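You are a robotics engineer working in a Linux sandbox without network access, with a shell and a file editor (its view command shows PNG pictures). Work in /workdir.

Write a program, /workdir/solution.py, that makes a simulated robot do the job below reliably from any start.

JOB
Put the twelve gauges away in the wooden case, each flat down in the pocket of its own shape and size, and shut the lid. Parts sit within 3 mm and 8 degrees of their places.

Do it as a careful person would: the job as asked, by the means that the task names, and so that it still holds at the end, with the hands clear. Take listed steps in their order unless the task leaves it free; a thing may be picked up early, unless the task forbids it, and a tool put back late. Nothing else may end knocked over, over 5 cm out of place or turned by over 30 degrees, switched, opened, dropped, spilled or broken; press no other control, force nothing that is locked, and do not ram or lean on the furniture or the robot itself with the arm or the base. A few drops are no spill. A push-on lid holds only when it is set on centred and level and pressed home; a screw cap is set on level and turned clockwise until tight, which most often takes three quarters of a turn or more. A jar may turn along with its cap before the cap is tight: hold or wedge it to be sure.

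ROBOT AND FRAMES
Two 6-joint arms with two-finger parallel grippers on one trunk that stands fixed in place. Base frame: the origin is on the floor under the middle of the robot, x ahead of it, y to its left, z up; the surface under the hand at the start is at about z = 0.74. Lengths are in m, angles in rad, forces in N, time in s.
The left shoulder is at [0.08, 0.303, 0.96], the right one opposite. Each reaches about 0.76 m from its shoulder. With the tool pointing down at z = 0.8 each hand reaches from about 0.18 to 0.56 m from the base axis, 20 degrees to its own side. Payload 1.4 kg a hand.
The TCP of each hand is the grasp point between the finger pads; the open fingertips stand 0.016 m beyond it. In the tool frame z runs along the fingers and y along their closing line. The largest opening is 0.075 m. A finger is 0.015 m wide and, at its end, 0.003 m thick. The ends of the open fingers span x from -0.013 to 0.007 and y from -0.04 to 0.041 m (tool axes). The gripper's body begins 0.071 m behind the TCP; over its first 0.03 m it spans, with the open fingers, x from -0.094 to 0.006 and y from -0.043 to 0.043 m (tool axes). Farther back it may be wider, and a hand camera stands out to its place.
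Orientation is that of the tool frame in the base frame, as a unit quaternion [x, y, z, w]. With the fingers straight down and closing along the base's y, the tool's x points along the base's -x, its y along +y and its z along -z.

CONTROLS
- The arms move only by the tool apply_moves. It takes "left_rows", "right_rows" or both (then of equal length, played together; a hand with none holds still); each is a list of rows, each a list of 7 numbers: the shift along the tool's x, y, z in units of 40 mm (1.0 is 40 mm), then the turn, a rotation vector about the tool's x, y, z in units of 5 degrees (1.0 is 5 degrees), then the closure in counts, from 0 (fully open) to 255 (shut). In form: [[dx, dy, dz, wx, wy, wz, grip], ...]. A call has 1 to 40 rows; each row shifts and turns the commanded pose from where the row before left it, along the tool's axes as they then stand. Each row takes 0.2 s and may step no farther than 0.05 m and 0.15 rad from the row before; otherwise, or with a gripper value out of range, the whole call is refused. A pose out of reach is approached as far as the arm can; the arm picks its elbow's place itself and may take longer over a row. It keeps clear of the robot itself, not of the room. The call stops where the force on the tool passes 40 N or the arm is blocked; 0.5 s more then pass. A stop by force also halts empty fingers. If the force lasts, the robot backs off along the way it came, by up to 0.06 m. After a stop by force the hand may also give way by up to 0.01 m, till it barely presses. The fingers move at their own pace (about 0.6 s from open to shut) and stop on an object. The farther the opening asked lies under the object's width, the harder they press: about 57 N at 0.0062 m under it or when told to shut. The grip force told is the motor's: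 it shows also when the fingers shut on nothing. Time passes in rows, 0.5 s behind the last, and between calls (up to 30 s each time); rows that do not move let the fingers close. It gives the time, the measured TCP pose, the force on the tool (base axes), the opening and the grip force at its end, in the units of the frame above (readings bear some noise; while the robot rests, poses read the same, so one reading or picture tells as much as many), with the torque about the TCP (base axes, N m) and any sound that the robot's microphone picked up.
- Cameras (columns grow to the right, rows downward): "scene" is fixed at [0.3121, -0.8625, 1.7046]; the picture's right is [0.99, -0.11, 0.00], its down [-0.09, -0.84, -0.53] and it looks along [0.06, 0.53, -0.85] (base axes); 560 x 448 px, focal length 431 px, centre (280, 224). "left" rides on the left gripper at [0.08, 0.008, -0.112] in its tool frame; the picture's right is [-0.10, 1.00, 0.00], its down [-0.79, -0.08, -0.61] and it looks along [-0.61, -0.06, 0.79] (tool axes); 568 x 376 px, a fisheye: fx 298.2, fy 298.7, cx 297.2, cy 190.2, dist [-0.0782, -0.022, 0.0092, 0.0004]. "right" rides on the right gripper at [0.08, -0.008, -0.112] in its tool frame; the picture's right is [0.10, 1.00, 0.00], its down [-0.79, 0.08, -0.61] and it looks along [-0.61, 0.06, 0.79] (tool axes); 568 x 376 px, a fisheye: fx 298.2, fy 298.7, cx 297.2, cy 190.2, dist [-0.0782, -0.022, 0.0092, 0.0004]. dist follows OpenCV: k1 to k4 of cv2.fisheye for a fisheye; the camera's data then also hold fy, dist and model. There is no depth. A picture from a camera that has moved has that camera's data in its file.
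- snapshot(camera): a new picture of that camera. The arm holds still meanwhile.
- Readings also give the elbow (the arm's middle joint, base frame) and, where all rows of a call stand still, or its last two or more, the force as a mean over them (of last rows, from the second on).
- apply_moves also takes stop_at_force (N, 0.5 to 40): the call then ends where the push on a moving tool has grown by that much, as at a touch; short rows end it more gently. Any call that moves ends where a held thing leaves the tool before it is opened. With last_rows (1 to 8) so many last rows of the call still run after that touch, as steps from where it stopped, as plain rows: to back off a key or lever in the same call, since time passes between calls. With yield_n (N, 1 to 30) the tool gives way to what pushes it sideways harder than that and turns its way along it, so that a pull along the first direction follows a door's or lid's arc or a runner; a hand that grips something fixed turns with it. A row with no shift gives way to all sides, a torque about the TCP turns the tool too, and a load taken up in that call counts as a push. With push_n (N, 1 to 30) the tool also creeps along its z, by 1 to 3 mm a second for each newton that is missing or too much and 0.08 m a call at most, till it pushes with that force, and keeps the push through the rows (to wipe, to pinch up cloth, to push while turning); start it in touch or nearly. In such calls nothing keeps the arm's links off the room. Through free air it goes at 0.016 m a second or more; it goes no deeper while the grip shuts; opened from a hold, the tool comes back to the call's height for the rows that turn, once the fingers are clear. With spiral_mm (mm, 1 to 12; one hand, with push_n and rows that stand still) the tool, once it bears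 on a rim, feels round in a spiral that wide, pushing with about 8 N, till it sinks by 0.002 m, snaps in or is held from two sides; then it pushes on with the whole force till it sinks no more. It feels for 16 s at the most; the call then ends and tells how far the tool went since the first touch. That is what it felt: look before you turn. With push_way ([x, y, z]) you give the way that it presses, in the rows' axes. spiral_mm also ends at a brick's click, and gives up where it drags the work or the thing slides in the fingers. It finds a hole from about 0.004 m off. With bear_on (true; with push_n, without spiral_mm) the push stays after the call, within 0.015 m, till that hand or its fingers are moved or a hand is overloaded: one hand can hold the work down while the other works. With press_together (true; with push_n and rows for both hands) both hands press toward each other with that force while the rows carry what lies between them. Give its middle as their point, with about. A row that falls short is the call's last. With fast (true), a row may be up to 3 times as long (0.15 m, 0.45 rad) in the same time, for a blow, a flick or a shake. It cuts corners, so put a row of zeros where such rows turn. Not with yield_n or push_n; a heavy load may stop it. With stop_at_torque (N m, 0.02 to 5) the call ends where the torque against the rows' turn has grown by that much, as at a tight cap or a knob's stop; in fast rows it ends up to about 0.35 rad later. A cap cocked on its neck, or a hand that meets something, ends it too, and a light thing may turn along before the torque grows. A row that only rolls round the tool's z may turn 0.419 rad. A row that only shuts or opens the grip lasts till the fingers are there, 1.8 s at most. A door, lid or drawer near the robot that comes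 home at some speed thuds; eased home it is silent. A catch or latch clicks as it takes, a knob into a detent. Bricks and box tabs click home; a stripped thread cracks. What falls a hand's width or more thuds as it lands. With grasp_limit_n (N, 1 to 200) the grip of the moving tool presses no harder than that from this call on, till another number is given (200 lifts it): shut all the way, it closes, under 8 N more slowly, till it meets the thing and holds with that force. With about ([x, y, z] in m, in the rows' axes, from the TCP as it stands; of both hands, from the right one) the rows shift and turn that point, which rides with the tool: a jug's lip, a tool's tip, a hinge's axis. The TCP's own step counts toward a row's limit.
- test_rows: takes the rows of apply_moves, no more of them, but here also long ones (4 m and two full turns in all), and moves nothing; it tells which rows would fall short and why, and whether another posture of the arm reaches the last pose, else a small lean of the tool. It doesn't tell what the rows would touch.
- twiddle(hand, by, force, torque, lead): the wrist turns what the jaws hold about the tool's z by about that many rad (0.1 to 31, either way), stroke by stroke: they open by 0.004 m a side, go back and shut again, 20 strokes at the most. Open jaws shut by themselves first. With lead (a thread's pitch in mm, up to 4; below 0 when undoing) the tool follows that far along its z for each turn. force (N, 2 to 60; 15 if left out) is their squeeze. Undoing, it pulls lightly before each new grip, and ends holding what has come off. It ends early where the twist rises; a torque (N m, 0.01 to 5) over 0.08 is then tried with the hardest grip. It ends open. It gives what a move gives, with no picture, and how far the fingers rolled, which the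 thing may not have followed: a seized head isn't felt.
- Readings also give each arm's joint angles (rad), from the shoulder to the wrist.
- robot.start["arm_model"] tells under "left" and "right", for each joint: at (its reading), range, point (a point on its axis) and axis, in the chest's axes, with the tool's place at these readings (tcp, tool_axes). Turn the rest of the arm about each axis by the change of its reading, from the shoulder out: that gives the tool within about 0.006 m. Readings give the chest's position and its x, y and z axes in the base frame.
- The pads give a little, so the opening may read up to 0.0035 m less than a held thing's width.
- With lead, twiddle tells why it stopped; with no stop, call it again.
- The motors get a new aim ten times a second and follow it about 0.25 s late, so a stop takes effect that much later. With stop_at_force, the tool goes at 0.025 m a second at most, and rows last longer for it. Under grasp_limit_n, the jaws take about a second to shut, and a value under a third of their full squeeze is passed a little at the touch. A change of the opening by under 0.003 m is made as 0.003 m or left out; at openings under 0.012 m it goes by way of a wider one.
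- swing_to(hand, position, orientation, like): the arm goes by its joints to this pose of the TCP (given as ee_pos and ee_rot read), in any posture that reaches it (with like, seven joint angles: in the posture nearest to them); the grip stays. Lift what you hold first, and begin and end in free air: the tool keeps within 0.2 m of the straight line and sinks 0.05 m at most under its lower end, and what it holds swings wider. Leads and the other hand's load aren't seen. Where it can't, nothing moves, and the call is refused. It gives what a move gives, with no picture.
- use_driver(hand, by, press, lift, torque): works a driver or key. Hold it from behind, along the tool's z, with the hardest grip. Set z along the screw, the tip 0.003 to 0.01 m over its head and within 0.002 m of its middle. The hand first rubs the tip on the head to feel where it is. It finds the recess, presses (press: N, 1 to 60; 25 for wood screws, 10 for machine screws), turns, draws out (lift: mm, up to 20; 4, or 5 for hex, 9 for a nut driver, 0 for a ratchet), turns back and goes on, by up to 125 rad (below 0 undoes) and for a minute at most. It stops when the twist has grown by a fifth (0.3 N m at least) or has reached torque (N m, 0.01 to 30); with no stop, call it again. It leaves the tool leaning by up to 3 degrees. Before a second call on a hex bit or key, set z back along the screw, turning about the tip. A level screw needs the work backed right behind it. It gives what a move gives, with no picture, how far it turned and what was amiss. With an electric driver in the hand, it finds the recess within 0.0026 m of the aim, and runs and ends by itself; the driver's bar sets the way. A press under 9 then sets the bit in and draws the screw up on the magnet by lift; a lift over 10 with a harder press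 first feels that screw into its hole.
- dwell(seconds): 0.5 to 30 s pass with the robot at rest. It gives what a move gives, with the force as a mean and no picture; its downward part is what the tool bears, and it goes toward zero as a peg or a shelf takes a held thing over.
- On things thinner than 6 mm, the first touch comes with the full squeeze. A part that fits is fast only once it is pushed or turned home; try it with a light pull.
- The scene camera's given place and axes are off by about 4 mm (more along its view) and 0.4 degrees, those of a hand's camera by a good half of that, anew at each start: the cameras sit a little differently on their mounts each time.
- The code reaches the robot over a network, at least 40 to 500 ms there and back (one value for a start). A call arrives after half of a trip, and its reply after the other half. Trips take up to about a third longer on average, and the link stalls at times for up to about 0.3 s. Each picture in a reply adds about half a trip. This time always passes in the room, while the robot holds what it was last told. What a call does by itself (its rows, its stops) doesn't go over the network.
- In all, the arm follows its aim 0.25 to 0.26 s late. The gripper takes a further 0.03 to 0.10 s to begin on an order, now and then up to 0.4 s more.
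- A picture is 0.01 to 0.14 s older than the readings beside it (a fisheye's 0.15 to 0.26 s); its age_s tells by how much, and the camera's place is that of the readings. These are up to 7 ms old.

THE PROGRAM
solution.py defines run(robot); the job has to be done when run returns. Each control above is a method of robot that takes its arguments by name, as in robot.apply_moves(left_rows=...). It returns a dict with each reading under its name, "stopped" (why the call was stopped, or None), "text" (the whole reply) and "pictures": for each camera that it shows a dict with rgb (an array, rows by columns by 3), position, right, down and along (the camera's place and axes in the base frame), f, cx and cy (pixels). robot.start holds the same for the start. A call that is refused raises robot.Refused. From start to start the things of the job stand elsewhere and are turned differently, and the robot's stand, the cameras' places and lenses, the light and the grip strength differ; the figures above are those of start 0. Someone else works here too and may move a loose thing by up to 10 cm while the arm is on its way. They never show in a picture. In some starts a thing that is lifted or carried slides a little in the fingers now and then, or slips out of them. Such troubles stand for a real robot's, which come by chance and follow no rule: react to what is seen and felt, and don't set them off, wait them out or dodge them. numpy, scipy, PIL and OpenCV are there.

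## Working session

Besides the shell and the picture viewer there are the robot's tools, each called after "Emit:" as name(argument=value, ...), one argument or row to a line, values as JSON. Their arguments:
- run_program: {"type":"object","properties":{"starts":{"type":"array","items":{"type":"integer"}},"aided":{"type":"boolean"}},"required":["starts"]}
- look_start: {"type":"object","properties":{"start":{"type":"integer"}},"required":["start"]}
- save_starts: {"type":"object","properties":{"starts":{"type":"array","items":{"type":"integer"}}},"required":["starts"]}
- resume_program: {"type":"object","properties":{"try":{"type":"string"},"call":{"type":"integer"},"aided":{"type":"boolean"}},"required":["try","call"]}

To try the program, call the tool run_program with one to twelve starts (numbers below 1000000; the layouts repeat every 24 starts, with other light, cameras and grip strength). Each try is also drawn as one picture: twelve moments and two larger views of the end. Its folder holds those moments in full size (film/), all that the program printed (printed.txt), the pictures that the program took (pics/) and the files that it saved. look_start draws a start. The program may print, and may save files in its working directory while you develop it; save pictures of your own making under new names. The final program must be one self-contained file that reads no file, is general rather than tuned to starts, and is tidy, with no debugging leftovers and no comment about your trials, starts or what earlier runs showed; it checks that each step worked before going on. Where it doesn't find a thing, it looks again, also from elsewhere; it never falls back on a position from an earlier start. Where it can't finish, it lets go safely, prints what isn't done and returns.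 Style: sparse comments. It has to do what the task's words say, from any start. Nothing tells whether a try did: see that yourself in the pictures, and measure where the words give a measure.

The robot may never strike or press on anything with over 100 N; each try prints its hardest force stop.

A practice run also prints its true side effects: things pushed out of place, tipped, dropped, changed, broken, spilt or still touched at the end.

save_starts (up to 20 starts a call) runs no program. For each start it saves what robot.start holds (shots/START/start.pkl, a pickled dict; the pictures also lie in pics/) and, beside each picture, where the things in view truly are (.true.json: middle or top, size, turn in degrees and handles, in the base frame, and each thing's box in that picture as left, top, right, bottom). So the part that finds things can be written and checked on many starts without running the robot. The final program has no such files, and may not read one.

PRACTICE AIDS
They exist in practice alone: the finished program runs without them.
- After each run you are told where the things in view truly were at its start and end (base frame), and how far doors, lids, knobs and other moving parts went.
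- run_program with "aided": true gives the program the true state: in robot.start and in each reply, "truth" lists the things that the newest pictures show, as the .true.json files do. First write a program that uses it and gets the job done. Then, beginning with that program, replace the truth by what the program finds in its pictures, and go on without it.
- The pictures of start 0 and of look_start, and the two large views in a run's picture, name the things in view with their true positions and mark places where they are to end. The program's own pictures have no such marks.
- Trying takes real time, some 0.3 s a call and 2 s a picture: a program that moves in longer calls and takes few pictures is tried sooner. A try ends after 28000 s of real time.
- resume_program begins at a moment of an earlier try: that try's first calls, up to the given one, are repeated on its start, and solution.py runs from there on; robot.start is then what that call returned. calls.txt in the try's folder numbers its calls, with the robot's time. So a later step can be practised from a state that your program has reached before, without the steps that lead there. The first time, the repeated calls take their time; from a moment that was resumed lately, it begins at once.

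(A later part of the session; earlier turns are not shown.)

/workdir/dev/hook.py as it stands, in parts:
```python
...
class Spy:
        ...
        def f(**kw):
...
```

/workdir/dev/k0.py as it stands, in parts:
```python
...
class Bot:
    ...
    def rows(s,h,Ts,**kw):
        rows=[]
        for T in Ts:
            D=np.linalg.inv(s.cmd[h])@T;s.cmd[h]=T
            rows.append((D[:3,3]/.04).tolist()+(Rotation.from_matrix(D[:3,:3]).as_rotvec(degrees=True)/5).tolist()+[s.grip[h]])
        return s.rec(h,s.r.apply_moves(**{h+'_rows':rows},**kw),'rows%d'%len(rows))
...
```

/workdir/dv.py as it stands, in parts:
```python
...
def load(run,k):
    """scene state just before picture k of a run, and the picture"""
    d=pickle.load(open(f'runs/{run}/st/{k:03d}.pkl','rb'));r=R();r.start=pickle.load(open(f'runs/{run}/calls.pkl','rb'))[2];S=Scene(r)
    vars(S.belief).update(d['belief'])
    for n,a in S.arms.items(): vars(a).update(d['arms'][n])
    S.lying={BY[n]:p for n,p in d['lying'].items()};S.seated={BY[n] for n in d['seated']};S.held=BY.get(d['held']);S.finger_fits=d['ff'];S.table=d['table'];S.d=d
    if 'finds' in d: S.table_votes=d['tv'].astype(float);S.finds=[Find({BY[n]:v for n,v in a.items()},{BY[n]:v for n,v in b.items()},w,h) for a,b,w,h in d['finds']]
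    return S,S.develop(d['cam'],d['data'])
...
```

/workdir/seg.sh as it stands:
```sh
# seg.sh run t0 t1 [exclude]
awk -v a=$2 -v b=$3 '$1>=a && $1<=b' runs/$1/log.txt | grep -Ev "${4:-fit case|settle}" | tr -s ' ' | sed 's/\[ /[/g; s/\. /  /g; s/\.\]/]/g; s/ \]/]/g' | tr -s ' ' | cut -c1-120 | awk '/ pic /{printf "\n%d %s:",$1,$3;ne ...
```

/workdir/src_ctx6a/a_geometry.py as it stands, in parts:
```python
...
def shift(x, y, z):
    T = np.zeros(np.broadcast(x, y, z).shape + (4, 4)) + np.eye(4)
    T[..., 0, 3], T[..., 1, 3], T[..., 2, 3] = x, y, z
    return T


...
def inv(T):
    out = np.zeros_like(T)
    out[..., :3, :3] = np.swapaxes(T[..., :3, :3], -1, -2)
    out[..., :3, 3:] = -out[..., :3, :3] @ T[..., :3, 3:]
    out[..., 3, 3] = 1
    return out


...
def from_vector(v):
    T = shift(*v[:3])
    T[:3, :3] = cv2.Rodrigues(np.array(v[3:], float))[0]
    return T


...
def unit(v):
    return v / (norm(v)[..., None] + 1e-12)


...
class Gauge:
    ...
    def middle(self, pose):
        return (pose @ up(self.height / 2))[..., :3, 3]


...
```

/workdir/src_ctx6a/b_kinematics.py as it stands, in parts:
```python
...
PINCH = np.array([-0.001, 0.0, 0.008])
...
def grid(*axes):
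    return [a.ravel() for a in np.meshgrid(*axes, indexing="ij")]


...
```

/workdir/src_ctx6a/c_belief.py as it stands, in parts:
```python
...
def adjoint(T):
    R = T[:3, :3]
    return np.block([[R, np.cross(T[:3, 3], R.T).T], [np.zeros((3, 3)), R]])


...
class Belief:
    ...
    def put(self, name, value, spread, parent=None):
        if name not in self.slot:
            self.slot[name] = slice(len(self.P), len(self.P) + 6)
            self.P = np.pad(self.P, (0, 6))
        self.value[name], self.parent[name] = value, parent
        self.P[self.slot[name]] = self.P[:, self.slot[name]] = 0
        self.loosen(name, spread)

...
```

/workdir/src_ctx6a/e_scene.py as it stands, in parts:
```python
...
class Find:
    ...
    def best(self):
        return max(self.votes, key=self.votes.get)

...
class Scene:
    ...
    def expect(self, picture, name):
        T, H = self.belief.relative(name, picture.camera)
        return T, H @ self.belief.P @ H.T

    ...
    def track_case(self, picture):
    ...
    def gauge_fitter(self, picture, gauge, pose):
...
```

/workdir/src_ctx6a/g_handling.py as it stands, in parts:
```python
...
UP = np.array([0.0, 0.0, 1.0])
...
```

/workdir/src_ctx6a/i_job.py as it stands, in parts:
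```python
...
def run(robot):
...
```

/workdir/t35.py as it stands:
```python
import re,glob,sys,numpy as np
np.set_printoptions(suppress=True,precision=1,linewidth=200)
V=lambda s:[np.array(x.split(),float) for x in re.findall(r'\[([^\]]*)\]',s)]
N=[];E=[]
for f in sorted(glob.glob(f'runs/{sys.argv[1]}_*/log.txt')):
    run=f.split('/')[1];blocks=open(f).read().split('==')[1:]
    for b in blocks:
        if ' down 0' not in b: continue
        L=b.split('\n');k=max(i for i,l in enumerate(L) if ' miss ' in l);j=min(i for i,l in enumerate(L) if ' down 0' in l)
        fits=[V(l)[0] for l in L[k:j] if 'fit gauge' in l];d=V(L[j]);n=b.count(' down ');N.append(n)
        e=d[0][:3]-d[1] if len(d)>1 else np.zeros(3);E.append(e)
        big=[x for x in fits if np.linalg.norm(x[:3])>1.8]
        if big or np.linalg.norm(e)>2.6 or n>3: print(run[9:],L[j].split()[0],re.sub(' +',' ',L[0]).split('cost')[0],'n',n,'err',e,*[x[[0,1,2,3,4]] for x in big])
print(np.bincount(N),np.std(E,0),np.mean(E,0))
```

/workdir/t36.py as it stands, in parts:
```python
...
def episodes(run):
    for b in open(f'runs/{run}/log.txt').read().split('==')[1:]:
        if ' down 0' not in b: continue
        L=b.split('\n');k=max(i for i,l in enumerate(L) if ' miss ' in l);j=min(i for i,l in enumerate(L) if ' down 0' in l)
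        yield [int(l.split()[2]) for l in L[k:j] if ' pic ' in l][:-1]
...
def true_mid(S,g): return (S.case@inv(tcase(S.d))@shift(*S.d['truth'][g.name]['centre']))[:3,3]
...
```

```bash
cd /workdir && ./seg.sh 015_start19 1180 1420 | cut -c1-170; ./seg.sh 015_start19 555 626 | cut -c1-170
```

```text
1184 140: fit gauge 9/12 [-0.3 0.1 -1.6 5.9 7.5 -0.3] rehearsal [-3.2 -0.7 -2.8 4.5 9.8 2.7]
1192 141: down 0 [4.3 2.7 10.6 0.4 -25.4 -3.2] [5.3 3.1 11 ] False 0.00
1200 142: down 1 [-1.6 0.2 7.2 -6.5 -10.3 0.2] [-0.1 0.6 7 ] False 0.02
1209 143: down 2 [-0.8 -0.3 8.3 0.9 3.3 -3.4] [1.2 0.1 8 ] False 0.00
1217 144: down 3 [1.5 -0.8 9.2 -0.5 -1.7 2.5] [3.4 0 9 ] False 0.00
1225 145: down 4 [1.1 -0.7 9.1 -2.8 -3.3 -2.9] [2.5 -0.4 9 ] False 0.00
1233 146: fit gauge 9/12 [-0.2 0 -1.1 4.1 4.6 -0.1] rehearsal [-2.9 0.6 -2.8 5.2 10.1 2 ]
1241 147: down 0 [3.6 1.8 10.2 1.1 -25.8 -4.1] [4.8 1.8 11 ] False 0.00
1249 148: down 1 [-1.3 -0.1 7.3 -1.8 -3.1 0.8] [0.3 -0.3 8 ] False 0.01
1258 149: down 2 [0.9 -1.1 8.4 -16.4 -23.1 -4.5] [2.5 -0.4 9 ] False 0.00
1266 150: down 3 [-1.1 0 7.8 -6.4 -1.8 1.5] [0.8 1 8 ] False 0.00
1275 151: down 4 [0.9 -1 8.5 -13.6 -12 -1.1] [2.5 -0.4 9 ] False 0.00 TROUBLE the hexagon gauge does not go into its pocket @<lambda>>stow>transfer>insert
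1284 152: fit gauge 8/12 [-0.4 0.2 -0.6 2.9 4.8 -0.3]
1291 153: fit gauge 15/15 [-0.5 0.4 -5.7 5.8 14.4 0.1] set down [0.5 -0.8 -3.9 -1.7 13.1 -2.1] 5.174420179358208 == hexagon gauge right tilt -20 cost 3.9 None cpu 85 extr
1300 154: fit gauge 23/26 [0.5 -0.4 0.1 -0.1 -0.2 14.6]
1306 155: fit gauge 21/26 [-0.5 0.1 0.2 0.7 1.2 -0.3] miss [-1.6 -0.7 1.7 6 -9.9 -1 ] grip -0.5000000000000004
1312 156: fit gauge 11/11 [-1.6 -0 -0.2 32.2 53.8 0.5]
1320 157: fit gauge 9/12 [-1.2 0.5 -1.7 16.2 30.4 -0.2]
1326 158: fit gauge 12/15 [-0.3 -0 -0.9 -0.9 -0.3 -0.6] rehearsal [-2.8 -0.1 0.2 2.9 12.5 -1.4]
1333 159: down 0 [2.5 1.8 9.1 0.1 -21.4 -1.4] [4.8 1.8 11 ] False 0.01
1341 160: down 1 [-0.2 -0.4 7.1 -5.9 -11.8 -1.8] [1.2 0.1 9 ] False 0.01
1350 161: down 2 [0 -0.5 7.3 0.7 -0.4 -5.3] [2.5 -0.4 9 ] False 0.00
1358 162: down 3 [0.7 -0.9 7.3 -10.6 -7.7 -0.4] [2.5 -0.4 9 ] False 0.00
1366 163: down 4 [-0.8 -0.1 7.1 -2.2 3 -0.1] [1.2 0.1 9 ] False 0.00
1374 164: fit gauge 10/12 [-0.2 0.1 -0.7 2.9 4.2 0.3] rehearsal [-3.6 0.5 -3.8 1.4 17.8 -8.6]
1382 165: down 0 [4.4 2.6 8.9 6.8 -20.7 0 ] [6.7 2.6 11 ] False 0.00
1391 166: down 1 [-0.7 -0.3 6.7 1.3 -6.6 5.4] [1.2 0.1 9 ] False 0.01
1399 167: down 2 [-0 -0.5 7.1 -0 -8.1 1.8] [2.5 -0.4 9 ] False 0.00
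1407 168: down 3 [0.8 -1 7.1 -8.5 -5.6 -4.2] [2.5 -0.4 9 ] False 0.00
1415 169: down 4 [1.6 2.4 9 2.8 -13.8 -0.5] [3.5 2.3 11 ] False 0.00 TROUBLE the hexagon gauge does not go into its pocket @<lambda>>stow>transfer>insert

561 65: down 3 [0.1 -0.7 4.4 8.6 0.6 0.1] [0.2 0.9 5 ] False 0.01
571 66: down 4 [0.2 -2.3 8 3.7 2.7 -0.9] [1.1 -0.2 8 ] False 0.00
578 67: fit gauge 12/13 [-0.1 -0 0.1 3.5 -1.5 -0.2] rehearsal [-1.2 2.5 -5.1 24.3 -0.4 -6.2]
587 68: down 0 [-0.5 -4.5 10 -15.2 3.9 -1.8] [-0.2 -3.1 10 ] False 0.00
596 69: down 1 [-0.3 -0.9 4.8 -14.9 5 2.1] [0.2 0.9 5 ] False 0.48
606 70: down 2 [0.1 -0.8 8.3 -11.7 -0.3 -0.8] [0.2 0.9 8 ] False 0.00
615 71: down 3 [-0.3 0.4 10.2 -2.2 -3.6 1 ] [0.3 1.9 10 ] False 0.00
624 72: down 4 [0.3 1.5 10.2 -6.6 -1.7 -1.3] [0.4 2.9 10 ] False 0.00 TROUBLE the short gauge block does not go into its pocket @<lambda>>stow>transfer>insert
```

```bash
cd /workdir && ./seg.sh 015_start5 225 302 | cut -c1-170;./seg.sh 015_start5 1030 1104 | cut -c1-170; ./seg.sh 015_start3 550 626 | cut -c1-170; cat gv.py
```

```text
226 28: down 2 [1.5 -0.9 9.3 4 12.7 2.4] [1.2 -0.2 8 ] False 0.00
235 29: down 3 [1.9 -1.1 9.7 5.3 18 1.7] [2.6 -0.3 9 ] False 0.00
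245 30: down 4 [2.4 -1.3 10.1 5 13 0.3] [2.6 -0.3 9 ] False 0.00
254 31: fit gauge 18/18 [-0.3 0.1 -0.1 -0.7 -4.9 -1.2] rehearsal [1.3 -0 -4 -6.8 -7.3 -2.4]
263 32: down 0 [-3.4 1.5 10.7 8.3 15.8 3.3] [-2.8 1.8 10 ] False 0.00
272 33: down 1 [1.6 -0.7 7.7 5.6 5 -1.6] [2 0.5 7 ] False 0.00
282 34: down 2 [0 0.5 9.5 6.5 5 -2.2] [-0 1.4 9 ] False 0.00
291 35: down 3 [1.7 -1 9.4 0.1 3.4 4.1] [2 0.5 8 ] False 0.00
300 36: down 4 [1.6 -0.7 7.7 3.3 10.6 -2.4] [2 0.5 6 ] False 0.00 TROUBLE the hexagon gauge does not go into its pocket @<lambda>>stow>transfer>insert

1030 119: down 2 [0.4 -0.8 2.7 0.9 -4.8 1.1] [0.3 -0.7 7 ] False 0.10
1039 120: down 3 [-0.2 -0.4 3.2 -2.8 2.1 -4.8] [-0.8 0.2 8 ] False 0.10
1049 121: down 4 [-0.3 -0 3.7 -0.8 2.2 0.2] [-0.8 0.2 8 ] False 0.08
1057 122: fit gauge 13/13 [-0.1 -0.1 0.1 -7.3 0 -0.1] rehearsal [0.4 1.9 4.7 19.3 14.5 -1 ]
1066 123: down 0 [0.4 0.7 3.8 -1.8 1.3 5.6] [0.1 1.3 9 ] False 0.54
1075 124: down 1 [-0.1 -0.4 2.9 -2.5 -0.1 -4.5] [-0.8 0.2 8 ] False 0.66
1084 125: down 2 [0.4 1.2 3.8 3.4 -1.9 -1 ] [0.1 1.3 8 ] False 0.25
1094 126: down 3 [-0.1 -0.3 3 -2.9 3 -3.4] [-0.8 0.2 8 ] False 0.26
1103 127: down 4 [0.4 0.3 3.6 -0.3 -5.3 3.6] [0.2 0.3 8 ] False 0.23 TROUBLE the medium gauge block does not go into its pocket @<lambda>>stow>transfer>insert

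552 58: down 1 [0.9 0.4 2.7 -1.5 -5.4 -1.1] [-0.8 0 0 ] False 0.62
561 59: down 2 [0.9 0.4 2.7 -1.1 -5 0.7] [-0.8 0 0 ] False 0.59
569 60: down 3 [1 0.4 2.7 1.5 -2.8 -2.2] [-0.8 0 0 ] False 0.55
577 61: down 4 [0.9 0.3 2.5 -0.3 -2.8 1.6] [-0.8 0 0 ] False 0.52
584 62: fit gauge 17/20 [-0.2 0.1 -0.3 -3 4.9 -0.8] rehearsal [0 2 2.1 2.3 10.4 2.5]
592 63: down 0 [0.8 0.4 2.5 3.9 -4 -4 ] [-0.8 0 0 ] False 0.78
600 64: down 1 [0.8 0.5 2.5 2.3 -5.1 -2.4] [-0.8 0 0 ] False 0.78
608 65: down 2 [0.9 0.5 2.5 -0.4 -2.3 4.6] [-0.8 0 0 ] False 0.76
616 66: down 3 [0.8 0.3 2.5 0.4 -3.6 1.7] [-0.8 0 0 ] False 0.73
624 67: down 4 [0.9 0.5 2.5 -0.1 -3 -1.9] [-0.8 0 0 ] False 0.70 TROUBLE the angle gauge does not go into its pocket @<lambda>>stow>transfer>insert
"""gv.py run k k run k : crops round the tracked gauge, with fit (green matched, red unmatched)"""
from dv import *
def marks(S,p,g,P,half=90,z=2.2):
    im=crop(p,P,g,half,z,False);c=p.pixels((P@up(g.height/2))[None,:3,3])[0];T=inv(p.pose)@P;E=gauge_edges(g,inv(T)[:3,3])
    px,n,sp,J=edge_frames(p,T,E);f,cl,vis=find_steps(p,p.clear,E,px,n,sp,2)
    for q,a,b,v in zip(px,f,cl,vis): cv2.circle(im,np.round(z*(q-c+half)).astype(int),2,(255,0,0) if not v else (0,255,0) if b>.1 and abs(a)<1 else (0,0,255),-1)
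    return im
if __name__=='__main__':
    ims=[]
    for a in sys.argv[1:]:
        if '_' in a: run=a;continue
        S,p=load(run,int(a));S.track_case(p);P=S.belief.pose('gauge');g=S.held or min(S.lying,key=lambda g:norm((S.lying[g]-P)[:3,3]))
        S.track_gauge(p,g);P=S.belief.pose('gauge');f=S.fit_gauge(p,g)[0];im=marks(S,p,g,P@from_vector(f.deviation));cv2.putText(im,'%s %s %d/%d'%(run,a,f.matched,f.visible),(4,14),0,.5,(0,255,255));ims.append(im)
    mont(ims,min(4,len(ims)),'v/m.png')
```

```bash
cd /workdir && ./seg.sh 015_start5 965 1022 | cut -c1-170; ./seg.sh 015_start19 1135 1185 | cut -c1-170; ./seg.sh 015_start5 150 220 | cut -c1-170; ./seg.sh 015_start19 495 552 | cut -c1-170; ./seg.sh 015_start3 495 545 | cut -c1-170; sed -i 's/f=S.fit_gauge(p,g)\[0\];im=marks(S,p,g,P@from_vector(f.deviation));cv2.putText(im,.%s %s %d\/%d.%(run,a,f.matched,f.visible)/im=marks(S,p,g,P);cv2.putText(im,"%s %s"%(run,a)/' gv.py
```

```text
970 111: fit gauge 22/22 [0.2 0.2 -0.3 -0.5 -0.6 -25.6]
977 112: fit gauge 22/22 [0.1 0 -0.7 -1.2 -1.3 -0.2] miss [-2.5 -1.2 3.7 8.3 -10.7 -1.5]
982 113: fit gauge 22/22 [0.3 0.1 -0.5 -0.7 -1.1 0.1] miss [-1 -0.2 -1.2 1.5 -3 -0.9] grip -0.4000000000000045
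987 114: fit gauge 14/14 [-0.1 -2.5 -4.7 -111.4 -0.4 3.2]
995 115: fit gauge 13/13 [-0 -0.2 0.4 -10.6 0.1 -1.1]
1002 116: fit gauge 14/14 [-0.1 -0.1 -0.1 -11.7 -0.2 0.6] rehearsal [0.2 1.6 4.7 9.3 11.6 -2.1]
1011 117: down 0 [0.4 -0.2 3.5 -1 2.7 3.6] [0.2 0.3 8 ] False 0.70
1021 118: down 1 [0.5 1.8 4.2 8.7 0.7 -1.3] [-0.1 2.3 9 ] False 0.11

1143 134: down 2 [0.6 -0 4.8 10.1 -12.6 -4.4] [1.1 -0.2 0 ] False 0.99
1149 135: SITS small ring gauge 0.58 36 [0.3 0.2 -0 -0 0 0 ] [0.6 -0.9 0 ] == hexagon gauge right tilt -20 cost 3.0 None cpu 81 extra 1
1158 136: fit gauge 23/26 [0.3 0.2 -0.4 1 0.1 -24.1]
1165 137: fit gauge 19/26 [0.1 -0.4 -0.3 -0.1 -0.8 -7.7] miss [-1.5 0.7 0.1 0.5 -2.3 5.7] grip -0.5000000000000004
1170 138: fit gauge 10/11 [-2 0.1 0.2 42.6 72.7 -0.1]
1178 139: fit gauge 12/15 [-0.8 0.2 -2.8 8.1 13.3 1 ]
1184 140: fit gauge 9/12 [-0.3 0.1 -1.6 5.9 7.5 -0.3] rehearsal [-3.2 -0.7 -2.8 4.5 9.8 2.7]

151 20: SITS angle gauge 0.96 26 [0.1 -0.5 0.3 0.1 0 3.1] [0.1 -1.2 0 ] == hexagon gauge right tilt 48 cost 11.0 None cpu 27 extra 1 !lms 18mm 0deg
166 21: fit gauge 28/31 [4.1 -2.5 -0 0.2 -0.2 -21 ]
173 22: fit gauge 22/31 [-1 -0.2 -0.3 -0.7 0.6 9 ] miss [2.1 -0.1 0 -7.1 5.5 -8.2] grip -0.7999999999999952
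182 23: fit gauge 18/18 [0.1 0.2 0.2 -3.2 -4.7 1.8]
191 24: fit gauge 18/18 [0.1 0 -0.1 -2 -4.9 1 ]
199 25: fit gauge 18/18 [-0.3 0.2 0 -2.2 -6.4 -0.8] rehearsal [4 -1 -3.1 -7.3 -20.1 -0.6]
208 26: down 0 [-1.2 0.8 10.7 -1.4 3.4 -3.9] [-1.4 1.6 10 ] False 0.00
217 27: down 1 [-4.7 1.7 10.7 12.8 27.8 0.7] [-4.2 1.9 10 ] False 0.00

498 57: fit gauge 25/28 [0.2 0.4 -0.6 1.8 -0.3 -2.3] miss [5 1 2.5 2.4 -5.6 -6.5]
503 58: fit gauge 25/28 [0.4 0.3 0 -0 -0.2 1.7] miss [-1.4 0.3 -0.1 -1.2 -4.3 -1.9] grip -0.5000000000000004
509 59: fit gauge 11/13 [-0.3 0.6 -0.9 -4.7 -2.5 -0.3]
516 60: fit gauge 11/13 [-0.1 -0 0 3.2 -1.7 -0.5]
524 61: fit gauge 10/13 [-0 0.2 0.3 1.7 -0.6 0.2] rehearsal [-1 -0.6 -7 9.9 2.6 -5.1]
533 62: down 0 [-0.8 -0.8 7.5 -4.8 3.4 -0.2] [-0.8 1 8 ] False 0.00
542 63: down 1 [-0.6 -0.9 4.5 -9.5 -0.5 0.1] [0.2 0.9 5 ] False 0.04
551 64: down 2 [-0.3 -0.8 7.7 4.1 -0.8 1.1] [0.2 0.9 8 ] False 0.00

500 52: fit gauge 34/35 [-0.5 -0.2 -0.9 2.5 0.6 -3.5]
507 53: fit gauge 31/35 [-0.9 1.1 -1.7 5.9 0.5 -17.8] miss [1.4 -1.3 -1 -0.4 6.3 13.6] grip -0.5000000000000004
513 54: fit gauge 17/19 [-0.3 0.1 0.2 -0.4 1.5 -0.1]
530 55: fit gauge 14/19 [0.2 0.1 -0.2 -4.3 5.7 -1.2]
536 56: fit gauge 16/19 [-0.1 -0 -0.2 -3.3 2.2 -2 ] rehearsal [1.1 1.2 1.2 5.9 1.4 0.3]
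544 57: down 0 [1.3 -0.7 2.5 -6.7 -5.5 -2.5] [0.2 -1 0 ] False 0.68
```

```bash
cd /workdir && python3 gv.py 015_start5 113 114 116 117 015_start19 137 138 140 142 58 59 62 63
```

```text
(no output)
```

View /workdir/v/m.png

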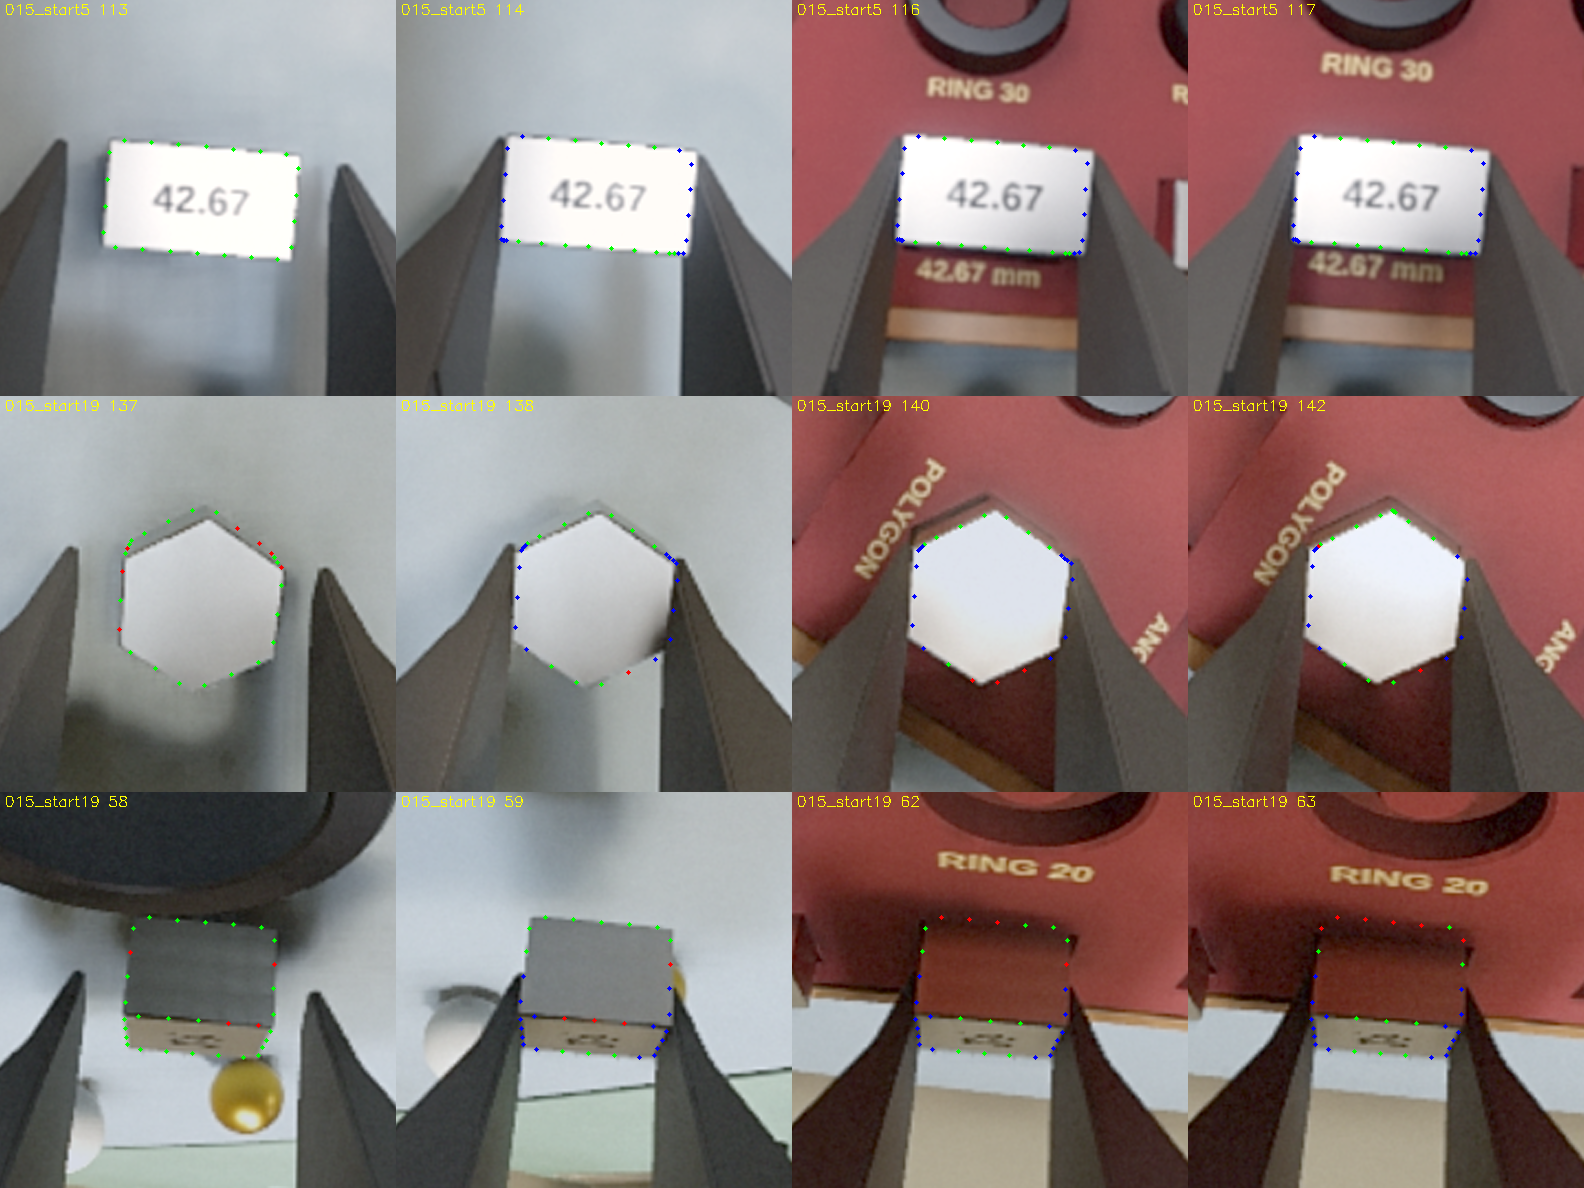

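```bash
cd /workdir && python3 t35.py 015 | tail -25 | cut -c1-200; cat t36.py; grep -n "class Fit" -A22 src/d_vision.py
```

```text
19 1192.3  hexagon gauge right tilt -20  n 11 err [-1.  -0.4 -0.4] [-2.   0.1  0.2 42.6 72.7] [-0.8  0.2 -2.8  8.1 13.3]
19 1333.7  hexagon gauge right tilt -20  n 11 err [-2.3  0.  -1.9] [-1.2  0.5 -1.7 16.2 30.4]
19 1780.0  large master sphere right tilt 0  n 1 err [ 0.  -1.5 -1.1] [-0.3 -0.4 -2.1  0.  -0. ]
19 1861.7  hexagon gauge right tilt -20  n 5 err [ 1.5 -0.5 -3.5] [   2.4   -1.2   -0.9  -66.  -111.7] [ 1.1 -0.5 -3.3 -3.9 -8.1]
2 531.9  long gauge block right tilt 32  n 6 err [ 2.9 -0.1 -1.5]
2 866.6  medium master sphere left tilt 0  n 1 err [-2.4  0.3 -2. ]
2 963.7  medium ring gauge right tilt 28  n 1 err [ 0.4  1.2 -0.8] [ 0.1  1.6 -7.  62.8 -2.9]
21 598.2  long gauge block left tilt -32  n 3 err [ 0.9 -0.5 -0.8] [ 0.   1.7 -0.7 -8.8 -0.9]
21 816.2  medium master sphere left tilt 0  n 1 err [-0.4  2.9  0.5]
21 1242.5  small master sphere right tilt 0  n 1 err [ 0.2 -0.8 -0.2] [-0.8  0.5  3.8 -0.  -0. ]
22 666.5  angle gauge right tilt -20  n 8 err [ 0.5  0.8 -2. ]
22 782.1  small ring gauge right tilt -12  n 1 err [ 2.  -1.6 -3.2] [-0.7  0.5  1.6 -2.  -6.9]
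22 991.9  long gauge block left tilt -12  n 1 err [ 0.  -0.2 -0.5] [ 0.1  0.4 -2.4 -2.  -1.1]
3 544.6  angle gauge right tilt 0  n 11 err [1.1 0.3 2.5]
3 860.4  medium gauge block right tilt -16  n 9 err [1.4 0.2 1.2]
5 135.3  angle gauge left tilt 48  n 2 err [ 1.4  1.2 -2.4] [ -3.2   0.   -4.1  -0.5 145.5]
5 208.2  hexagon gauge right tilt 48  n 11 err [ 0.2 -0.8  0.7]
5 387.4  hexagon gauge right tilt 48  n 3 err [-1.1 -0.5 -0.3] [  1.   -0.6  -1.6 -18.5 -33.2]
5 528.7  short gauge block right tilt -28  n 10 err [ 0.7 -0.5 -7.8] [ -0.4   1.7 -11.5  56.3  -2.9]
5 738.0  vee block right tilt 44  n 4 err [1.1 1.2 0.3]
5 951.3  medium ring gauge left tilt 24  n 1 err [ 1.7  1.8 -0.9]
5 1011.8  medium gauge block right tilt -32  n 11 err [ 0.2 -0.5 -4.5] [  -0.1   -2.5   -4.7 -111.4   -0.4]
5 1427.8  large master sphere left tilt 0  n 1 err [ 0.9 -0.7 -1.2] [-1.   0.1  2.   0.  -0.1]
5 1539.0  medium gauge block right tilt -36  n 3 err [ 0.4  1.3 -1. ] [ -0.1   3.3  -5.  121.6   0.2]
[ 0 68  9  7  1  1  2  0  3  1  2  6] [1.  0.9 1.3] [ 0.  -0.1 -0.6]
"""true in-hand pose at insertion minus the belief at the grip"""
from dv import *
import re
def episodes(run):
    for b in open(f'runs/{run}/log.txt').read().split('==')[1:]:
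        if ' down 0' not in b: continue
        L=b.split('\n');k=max(i for i,l in enumerate(L) if ' miss ' in l);j=min(i for i,l in enumerate(L) if ' down 0' in l)
        yield [int(l.split()[2]) for l in L[k:j] if ' pic ' in l][:-1]
def tcase(d):
    c=d['truth']['gauge case'];return flat(*c['centre'][:2],RIM,np.radians(c['yaw']))
def true_mid(S,g): return (S.case@inv(tcase(S.d))@shift(*S.d['truth'][g.name]['centre']))[:3,3]
if __name__=='__main__':
  for f in sorted(glob.glob(f'runs/{sys.argv[1]}_*')):
    run=f[5:];print(run,end=' ')
    for ks in episodes(run):
        d0=pickle.load(open(f'runs/{run}/st/{ks[0]:03d}.pkl','rb'));S,p=load(run,ks[-1]);S.track_case(p);g=S.held;H=S.belief.pose(S.d['cam'])
        e=true_mid(S,g)-(H@d0['belief']['value']['gauge']@up(g.height/2))[:3,3];x=unit(np.cross(H[:3,1],-UP))
        print(''.join(w[0] for w in g.name.split())+'(%.0f,%.0f,%.0f)'%(e@x*1e3,e@H[:3,1]*1e3,e[2]*1e3),end=' ')
    print()
270:class Fit:
271-    deviation: np.ndarray
272-    root: np.ndarray
273-    evidence: np.ndarray
274-    matched: float
275-    visible: float
276-
277-    @property
278-    def share(self):
279-        return self.matched / max(self.visible, 1e-9)
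280-
281-    @property
282-    def score(self):
283-        return self.matched - 0.35 * self.visible
284-
285-
286-def by_score(candidate):
287-    return candidate.score
288-
289-
290-def fit_edges(picture, mask, model, T, prior, reaches, deviation=np.zeros(6)):
291-    """Move a model, expected at T in the camera with covariance `prior`, onto the picture's edges."""
292-    stiffness = np.linalg.inv(prior + 1e-12 * np.eye(6))
```

```bash
cd /workdir && python3 t36.py 015; sed -n 247,268p src/d_vision.py; sed -n 290,325p src/d_vision.py; sed -n '/^def pieces/,/^def lid_edges/p' src/d_vision.py
```

```text
015_start0 lrg(1,-0,-0) lgb(0,0,-4) mrg(-0,-1,-0) mgb(1,-1,3) sgb(3,-1,-0) srg(1,-1,1) vb(2,0,2) ag(0,-2,0) sms(-1,-1,-0) mms(0,-0,-0) lms(-1,-0,-0) 
015_start14 lgb(-0,0,1) lrg(1,1,1) mrg(-0,0,1) sgb(-1,-1,1) srg(1,1,2) vb(0,1,-0) hg(-1,1,2) ag(1,0,1) lms(1,-1,1) sms(1,0,2) mms(1,0,2) mgb(0,-0,-0) 
015_start19 lgb(1,-0,-1) mgb(4,1,-0) sgb(2,-0,-1) sgb(2,0,-0) lrg(2,-0,-0) mrg(3,0,-0) srg(1,0,-1) hg(0,1,-2) hg(-0,-0,0) ag(1,-0,-1) sms(0,-0,1) mms(0,0,0) lms(3,1,0) hg(-0,-0,1) 
015_start2 lgb(4,-0,1) lrg(1,-1,-1) lms(1,0,-0) mms(3,-2,2) mrg(1,-0,-6) mgb(-0,1,-1) sms(2,1,-1) srg(-0,-1,-1) ag(0,0,1) sgb(1,1,0) vb(-1,-0,-0) hg(2,2,1) 
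015_start21 lrg(1,0,0) lms(2,0,-0) mrg(1,0,0) mgb(0,0,1) lgb(-2,1,1) mms(3,3,-1) sgb(-0,1,2) ag(-1,-1,1) srg(0,0,-1) vb(1,-0,1) hg(-2,1,0) sms(1,0,3) 
015_start22 mrg(0,-0,0) ag(3,-1,2) srg(3,1,4) lrg(1,-0,3) hg(1,0,1) lgb(-0,1,-1) sms(1,0,2) mgb(1,-0,-0) vb(3,1,2) sgb(1,-0,2) mms(1,0,3) lms(-0,1,1) 
015_start3 ag(-2,-0,-2) ag(-1,0,-1) mrg(0,0,2) lrg(1,0,2) mgb(0,-0,-1) hg(1,0,2) sgb(1,1,-0) srg(-0,1,-0) vb(0,0,1) sms(-1,0,1) mms(1,1,1) lms(0,1,0) lgb(-2,1,-0) 
015_start5 ag(2,-1,-3) hg(-1,-1,-1) hg(1,-1,-2) sgb(0,-0,-4) vb(1,-1,0) srg(2,-1,-0) sms(1,-1,0) mrg(3,-0,2) mgb(0,-1,-0) lgb(1,0,-0) lrg(0,-0,-0) mms(0,0,1) lms(1,1,2) mgb(-2,-1,-5) 
def find_steps(picture, mask, edges, pixels, normals, spans, reach):
    """For each piece: how far off the best colour step lies, how clear it is, and whether it could be seen."""
    offsets = np.arange(-reach - 2, reach + 2.01, 0.5)
    across = pixels[:, None] + offsets[:, None] * normals[:, None]
    spots = across[:, :, None] + np.linspace(-1, 1, 7)[:, None] * spans[:, None, None]
    colour = sample(picture.rgb, spots).mean(2)
    free = sample(mask, spots[:, 4:-4, ::3]).min(2) > 0
    change = colour[:, 4:] - colour[:, :-4]
    rise = np.where(edges[:, 6:9].any(1)[:, None], np.einsum("nkc,nc->nk", change, edges[:, 6:9]),
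                    0.6 * norm(2 * change - change.mean(2, keepdims=True)))
    peak = rise[:, 2:-2]
    strength = peak / (3 + 0.05 * colour[:, 4:-4].max(2)) * ((peak >= rise[:, 1:-3]) & (peak > rise[:, 3:-1]) & free)
    best = np.argmax(np.minimum(strength, 3 + 0.1 * strength) * (strength > 0.8)
                     * np.exp(-(offsets[4:-4] / reach) ** 2), 1)
    rows = np.arange(len(edges))
    before, at, after = (rise[rows, best + k] for k in (1, 2, 3))
    clarity = np.clip((strength[rows, best] - 0.8) / 1.5, 0, 1)
    found = offsets[best + 4] + 0.25 * (before - after) / np.minimum(before - 2 * at + after, -1e-6)
    visible = free[:, free.shape[1] // 2]
    return found * (clarity > 0), clarity * visible, visible


def fit_edges(picture, mask, model, T, prior, reaches, deviation=np.zeros(6)):
    """Move a model, expected at T in the camera with covariance `prior`, onto the picture's edges."""
    stiffness = np.linalg.inv(prior + 1e-12 * np.eye(6))
    for reach in reaches:
        now = T @ from_vector(deviation)
        edges = model(inv(now)[:3, 3])
        pixels, normals, spans, J = edge_frames(picture, now, edges)
        found, clarity, visible = find_steps(picture, mask, edges, pixels, normals, spans, reach)
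        step = np.zeros(6)
        for tolerance in reach * np.array([0.8, 0.5, 0.35, 0.3, 0.3]):
            weights = 2 * clarity * edges[:, 9] / (1 + ((found - J @ step) / tolerance) ** 2) ** 2
            information = J.T @ (J * weights[:, None])
            step = np.linalg.solve(information + stiffness, J.T @ (weights * found) - stiffness @ deviation)
        deviation = to_vector(from_vector(deviation) @ from_vector(step))
    misses = found - J @ step
    root = np.linalg.cholesky(information + 1e-3 * np.eye(6)).T
    evidence = root @ deviation + np.linalg.solve(root.T, J.T @ (weights * misses))
    return Fit(deviation, root, evidence, np.sum(edges[:, 9] * (clarity > 0.1) * (np.abs(misses) < 1.0)),
               np.sum(edges[:, 9] * visible))


def felt_votes(picture, mask):
    """+1 on the red insert, below zero on what cannot be it, 0 where the view is blocked."""
    smooth = cv2.GaussianBlur(picture.rgb, (0, 0), 1)
    felt = cv2.morphologyEx(is_felt(smooth).astype(np.uint8), cv2.MORPH_OPEN, disc(1))
    felt = cv2.morphologyEx(felt, cv2.MORPH_CLOSE, disc(7)) > 0
    return (np.where(felt, 1, np.where(is_table(smooth), -1, -0.4)) * mask).astype(np.float32)


def fit_felt(picture, votes, T, prior, deviation):
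    """Rough pose of the case from the border of the red region."""
    stiffness = np.linalg.inv(prior + 1e-12 * np.eye(6))
    for reach in (60, 40, 25, 14):
        pixels, normals, _, J = edge_frames(picture, T @ from_vector(deviation), FELT_EDGES)
        offsets = np.arange(-reach, reach + 1)
        profile = sample(votes, pixels[:, None] + offsets[:, None] * normals[:, None])
def pieces(starts, ends, length, step=ANY, weights=1.0):
    counts = np.maximum(np.round(norm(ends - starts) / length), 1).astype(int) * (np.asarray(weights) > 0)
    which = np.repeat(np.arange(len(starts)), counts)
    span = (ends - starts)[which] / counts[which, None]
    place = np.arange(len(which)) - (np.cumsum(counts) - counts)[which] + 0.5
    return np.c_[starts[which] + place[:, None] * span, 0.42 * span, np.tile(step, (len(which), 1)),
                 np.broadcast_to(weights, len(starts))[which]]


def raised(outline, z):
    return np.c_[outline, np.full(len(outline), z)]


def loop(outline, z, length, step=ANY, weights=1.0):
    return pieces(raised(outline, z), raised(np.roll(outline, -1, 0), z), length, step, weights)


def widened(outline, by):
    after = normals_of(outline)
    before = np.roll(after, 1, 0)
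    return outline + by * (before + after) / (1 + np.sum(before * after, 1))[:, None]


def open_hand_edges(side):
    inner = [[-36.8, 38.6, -24], [-28.6, 38.6, -10], [-11.3, 38.6, 14]]
    outer = [[6, 41.1, 12], [6, 45.15, -11], [6, 52.15, -28], [6, 58.9, -44]]
    rack, heel = [[6, 11.5, -63.8], [6, 25.5, -63.8]], [[0, 66, -60], [-20, 66, -60]]
    body = [[-1, 1, -70.7], [-1, 21, -70.7]]
    lines = [(np.array(line) * [1, s, 1])[::s] / 1000
             for s, more in ((side, [rack]), (-side, [heel, body])) for line in [inner, outer] + more]
    return np.vstack([pieces(line[1:], line[:-1], 0.003, TO_LIGHT, 0.3) for line in lines])


LABELS = np.array([
    [-116.38, -85.03, 7.29, 5.66], [-103.31, -85.53, 13.65, 4.45], [-30.65, -85.06, 16.32, 5.61],
    [-12.42, -85.52, 14.29, 4.47], [36.53, -85.08, 6.24, 5.78], [49.42, -85.52, 14.31, 4.5],
    [115.86, -84.92, 14.73, 6.13], [-112.46, -39.03, 37.9, 5.57], [-26.15, -33.63, 28.93, 5.55],
    [45.83, -28.05, 29.04, 5.6], [115.95, -26.24, 36.82, 5.58], [-112.39, 43.79, 38.67, 4.84],
    [-36.2, 47.28, 38.73, 5.74], [36.02, 50.46, 38.9, 5.73], [114.02, 48.94, 36.14, 5.95]]) / 1000
FELT = rectangle(0.31284, 0.19234)


def pocket_outline(gauge):
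    outline = gauge.outline * (0.89 if gauge.shape == "ball" else 1.0)
    return widened(outline, PLAY - 0.00005) * (1.006 if gauge.round else 1.0) + gauge.pocket


FELT_EDGES = loop(FELT, -0.0001, 0.012, TO_WOOD)
INSERT_EDGES = np.vstack(
    [loop(pocket_outline(gauge), INSERT, 0.008, TO_FELT) for gauge in GAUGES]
    + [loop(polygon(gauge.bore - 0.0027, 14)[::-1] + gauge.pocket, INSERT, 0.008, TO_FELT)
       for gauge in GAUGES if gauge.bore]
    + [loop(rectangle(*box[2:])[::-1] + box[:2], -0.0013, 0.01, TO_WOOD, 0.5) for box in LABELS])


def case_edges(eye):
    outline = rectangle(0.3298, 0.2098)
    facing = np.sum(normals_of(outline) * (eye[:2] - outline), 1) > 0
    return np.vstack([FELT_EDGES, INSERT_EDGES, loop(outline, -0.0005, 0.012, TO_TABLE, ~facing * [1, 1, 0, 1]),
                      loop(rectangle(0.329, 0.209), -0.0293, 0.012, TO_TABLE, 0.3 * facing)])


def prism_edges(outline, low, high, eye, length, smooth=False):
    """Outline pieces count in full, those between two visible faces by half."""
    squareness = np.sum(normals_of(outline) * (eye[:2] - outline), 1) / norm(eye)
    facing, plain = squareness > 0, squareness > 0.12
    parts = [loop(outline, z, length, ANY, np.where(facing, 0.5 * plain, 1) if seen else 1.0 * facing)
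             for z, seen in ((high, eye[2] > high), (low, eye[2] < low))]
    upright = (facing != np.roll(facing, 1)) + (0 if smooth else 0.5) * (plain & np.roll(plain, 1))
    return np.vstack(parts + [pieces(raised(outline, low), raised(outline, high), length, ANY, upright)])


def gauge_edges(gauge, eye):
    if gauge.shape == "ball":
        sight = eye - [0, 0, gauge.radius]
        near = gauge.radius / norm(sight)
        across = unit(np.cross(sight, [0.01, 0.02, 1]))
        axes = np.array([across, np.cross(unit(sight), across), unit(sight)])
        rim = gauge.radius * (raised(polygon(1.003 * np.sqrt(1 - near ** 2), 32), near) @ axes + [0, 0, 1])
        return pieces(rim, np.roll(rim, -1, 0), 1.0)
    outline = widened(gauge.outline, -BEVEL) * (1.006 if gauge.round else 1)
    edges = prism_edges(outline, BEVEL, gauge.height - BEVEL, eye, 0.006, gauge.round)
    if gauge.shape == "vee":
        groove = np.array([[[x, y, 0.028], [x, 0, 0.0172]] for x in (-0.022, 0.022) for y in (-0.011, 0.011)])
        open_to_eye = eye[2] - 0.0172 > np.sign(groove[:, 0, 1]) * eye[1]
        edges = np.vstack([edges[(edges[:, 2] < 0.027) | (np.abs(edges[:, 1]) > 0.011)],
                           pieces(groove[:, 0], groove[:, 1], 0.006, ANY, 0.7 * open_to_eye)])
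    if gauge.bore:
        bore = polygon(1.006 * gauge.bore, 24)
        through = norm(bore + (eye[:2] - bore) * gauge.height / eye[2]) < gauge.bore - 0.002
        edges = np.vstack([edges, loop(bore, gauge.height, 1.0, ANY, 0.5), loop(bore, 0, 1.0, ANY, 0.7 * through)])
    return edges


def edges_above(gauge, pose, height, eye):
    edges = gauge_edges(gauge, eye)
    return edges[carry(pose, edges[:, :3])[:, 2] > height]


BALL = np.vstack([raised(polygon(np.cos(angle), 12), np.sin(angle)) for angle in np.arange(-3, 4) / 2])


def gauge_hull(gauge):
    if gauge.shape == "ball":
        return gauge.radius * (BALL + [0, 0, 1])
    return np.vstack([raised(gauge.outline, 0), raised(gauge.outline, gauge.height)])


def lid_edges(eye):
```

```bash
cd /workdir && cat > t45.py <<'EOF'
"""slip branch statistics, from the grip belief"""
from t36 import *
import multiprocessing as mp
def one(run):
  out=[]
  for ks in episodes(run):
    d0=pickle.load(open(f'runs/{run}/st/{ks[0]:03d}.pkl','rb'));rows=[]
    for k in ks:
        S,p=load(run,k);S.track_case(p);g=S.held;B=S.belief
        if not g: continue
        B.put('gauge',d0['belief']['value']['gauge'],[0.001, 0.001, 0.0012] + [0.015 * (g.shape != "ball")] * 2 + [0.012 * (not g.round)],S.d['cam'])
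        pose,prior=B.pose('gauge'),S.expect(p,'gauge')[1];fit=S.gauge_fitter(p,g,pose);best=fit(prior,(5,3,2,1.5))
        swivel = adjoint(inv(B.value["gauge"]) @ shift(*PINCH))[:, 4] * 0.12 * (g.shape != "ball")
        strides, steps = np.array([[*-0.004 * pose[2, :3], 0, 0, 0], swivel]), grid(range(3), range(-2, 3));wider = 4 * strides.T @ strides
        rough = sorted((fit(prior + wider, (6,), first) for first in np.column_stack(steps) @ strides), key=by_score)
        far = max((fit(prior + wider, (4, 2, 1.5), f.deviation) for f in rough[-5:]), key=by_score)
        dz=(g.middle(pose@from_vector(far.deviation))-g.middle(pose))[2]
        rows.append((far.share>best.share+.22,'%.0f/%.0f>%.0f/%.0f z%.0f r%.0f'%(best.matched,best.visible,far.matched,far.visible,dz*1e3,far.deviation[3:]@unit(swivel[3:])*100)))
    H=B.pose(S.d['cam']);e=true_mid(S,g)-g.middle(pose);x=unit(np.cross(H[:3,1],-UP))
    if any(r[0] for r in rows) or e[2]<-.0028: out.append('%s %d %s (%.0f,%.0f) '%(run[9:],ks[0],''.join(w[0] for w in g.name.split()),e@x*1e3,e[2]*1e3)+' | '.join(r[1] for r in rows))
  return '\n'.join(out)
with mp.get_context('fork').Pool(2) as P:
    for o in P.imap(one,[f[5:] for a in sys.argv[1:] for f in sorted(glob.glob(f'runs/{a}_*'))]): print(o)
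EOF
time python3 t45.py 015 014
```

```text
0 44 lgb (0,-4) 22/31>26/26 z-2 r-22 | 27/31>27/31 z-2 r-3 | 28/31>29/31 z-2 r-3
0 69 mgb (1,3) 13/18>16/16 z3 r-2 | 12/18>16/18 z3 r1 | 13/18>18/18 z4 r2
0 76 sgb (3,-0) 10/13>14/14 z-0 r3 | 10/14>11/14 z-1 r-3 | 10/14>11/14 z-1 r-2
14 120 ag (1,1) 16/18>18/18 z2 r-1 | 14/18>18/20 z1 r3 | 12/18>16/18 z1 r3
14 161 mgb (0,-0) 16/19>16/16 z-9 r-25 | 18/20>20/20 z-1 r-3 | 14/20>15/16 z-7 r-23
19 138 hg (0,-2) 6/12>10/11 z0 r-8 | 7/14>16/18 z1 r9 | 8/14>10/14 z-2 r1
19 156 hg (-0,0) 7/12>11/11 z-0 r-6 | 6/14>13/13 z-3 r-14 | 7/14>14/17 z2 r10
19 221 hg (-0,1) 6/11>12/13 z-1 r-11 | 5/12>10/18 z0 r2 | 8/13>12/18 z3 r9
2 110 mrg (1,-6) 34/37>34/37 z-1 r-2 | 10/37>26/40 z-7 r-6 | 12/37>26/40 z-7 r-7
21 152 sms (1,3) 15/17>17/17 z-1 r0 | 9/16>15/15 z4 r0 | 10/17>16/16 z3 r0
22 147 sgb (1,2) 12/18>17/18 z3 r-0 | 12/17>12/16 z1 r3 | 14/18>14/16 z1 r3
3 94 mgb (0,-1) 12/18>14/18 z0 r2 | 13/18>15/16 z-4 r-15 | 11/18>15/16 z-7 r-15
3 116 hg (1,2) 12/17>15/18 z-1 r4 | 15/17>16/18 z-9 r-10 | 10/17>15/18 z-10 r-4
3 168 lgb (-2,-0) 17/24>20/27 z-1 r2 | 23/24>22/25 z2 r-2 | 13/30>25/28 z1 r9
5 15 ag (2,-3) 14/16>14/16 z-0 r0 | 7/16>15/16 z-5 r14 | 6/16>16/16 z-2 r7
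5 43 hg (1,-2) 18/18>18/18 z1 r0 | 13/18>18/18 z-1 r4 | 17/18>18/18 z-1 r3
5 58 sgb (0,-4) 13/16>16/16 z-3 r-0 | 5/8>16/16 z-6 r1 | 13/16>16/16 z-7 r2
5 114 mgb (0,-0) 6/10>14/14 z-5 r-11 | 10/10>14/14 z-1 r5 | 10/10>14/14 z-1 r5
5 175 mgb (-2,-5) 12/12>16/16 z-6 r-6 | 9/12>16/16 z-5 r-3 | 7/12>16/16 z-5 r-3
0 37 lgb (3,-2) 18/28>25/25 z-1 r-14 | 11/24>23/26 z-5 r-15 | 1/26>26/26 z-6 r-14
0 69 mgb (-0,2) 12/18>14/16 z-5 r-9 | 15/18>17/18 z2 r0 | 13/18>17/18 z2 r0
0 88 mgb (1,-0) 7/16>20/20 z2 r-8 | 13/18>14/17 z-16 r-40 | 8/13>16/20 z2 r7
0 153 vb (2,6) 4/12>15/27 z5 r26 | 2/12>10/17 z8 r-26 | 2/12>10/17 z8 r-27
12 61 ag (-2,2) 15/20>18/20 z2 r-6 | 12/20>18/20 z4 r-3 | 11/20>15/20 z4 r9
12 81 hg (-1,0) 11/15>10/15 z0 r-3 | 14/15>17/18 z1 r1 | 10/17>16/18 z3 r9
12 88 lgb (0,2) 11/21>18/21 z1 r3 | 12/21>17/21 z1 r2 | 17/21>17/21 z1 r1
2 142 sgb (1,2) 8/14>12/16 z2 r-0 | 11/14>12/14 z1 r3 | 12/14>14/14 z4 r11
2 155 hg (-1,2) 10/14>15/16 z2 r-3 | 9/16>16/16 z-1 r-10 | 6/15>8/8 z0 r3
2 162 sms (-0,4) 14/17>14/17 z0 r0 | 8/16>16/16 z4 r0 | 10/16>15/16 z4 r0
20 23 ag (1,1) 14/18>18/18 z-3 r-5 | 17/18>18/18 z-1 r-4 | 18/18>18/18 z-1 r-5
20 78 hg (1,1) 6/16>12/12 z-5 r-21 | 14/16>15/16 z1 r2 | 12/16>17/18 z-12 r-14
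20 122 lms (2,8) 12/20>17/19 z6 r0 | 16/20>17/19 z-3 r0 | 14/19>17/20 z-3 r0
3 53 hg (2,1) 8/13>18/18 z-1 r-12 | 13/18>17/18 z1 r-11 | 12/17>18/18 z-0 r-12
3 66 srg (-1,-4) 33/36>34/36 z-0 r-1 | 24/36>25/36 z-3 r-3 | 24/36>23/39 z-7 r-7
3 92 mgb (1,-2) 12/16>16/16 z-2 r0 | 15/16>14/16 z-5 r7 | 16/16>14/16 z-4 r6
3 112 lgb (1,0) 14/22>12/12 z-3 r-4 | 20/22>18/21 z-1 r3 | 17/22>17/20 z-0 r-2
7 37 lgb (1,0) 13/18>19/20 z-3 r-10 | 18/20>18/21 z-1 r3 | 13/20>16/21 z-1 r6
7 45 ag (0,1) 11/18>18/18 z-2 r-5 | 15/18>18/18 z-1 r-4 | 14/18>18/18 z-1 r-4
7 67 hg (2,2) 4/13>11/12 z-2 r-19 | 10/13>16/16 z2 r3 | 9/14>12/16 z0 r4
7 81 sgb (-1,2) 12/16>15/16 z4 r2 | 11/16>14/16 z-1 r24 | 10/16>15/16 z4 r1
7 112 mms (1,2) 9/18>9/17 z1 r0 | 13/18>17/17 z3 r0 | 10/18>17/17 z3 r0
real	1m14.657s
user	1m38.617s
sys	0m2.877s
```

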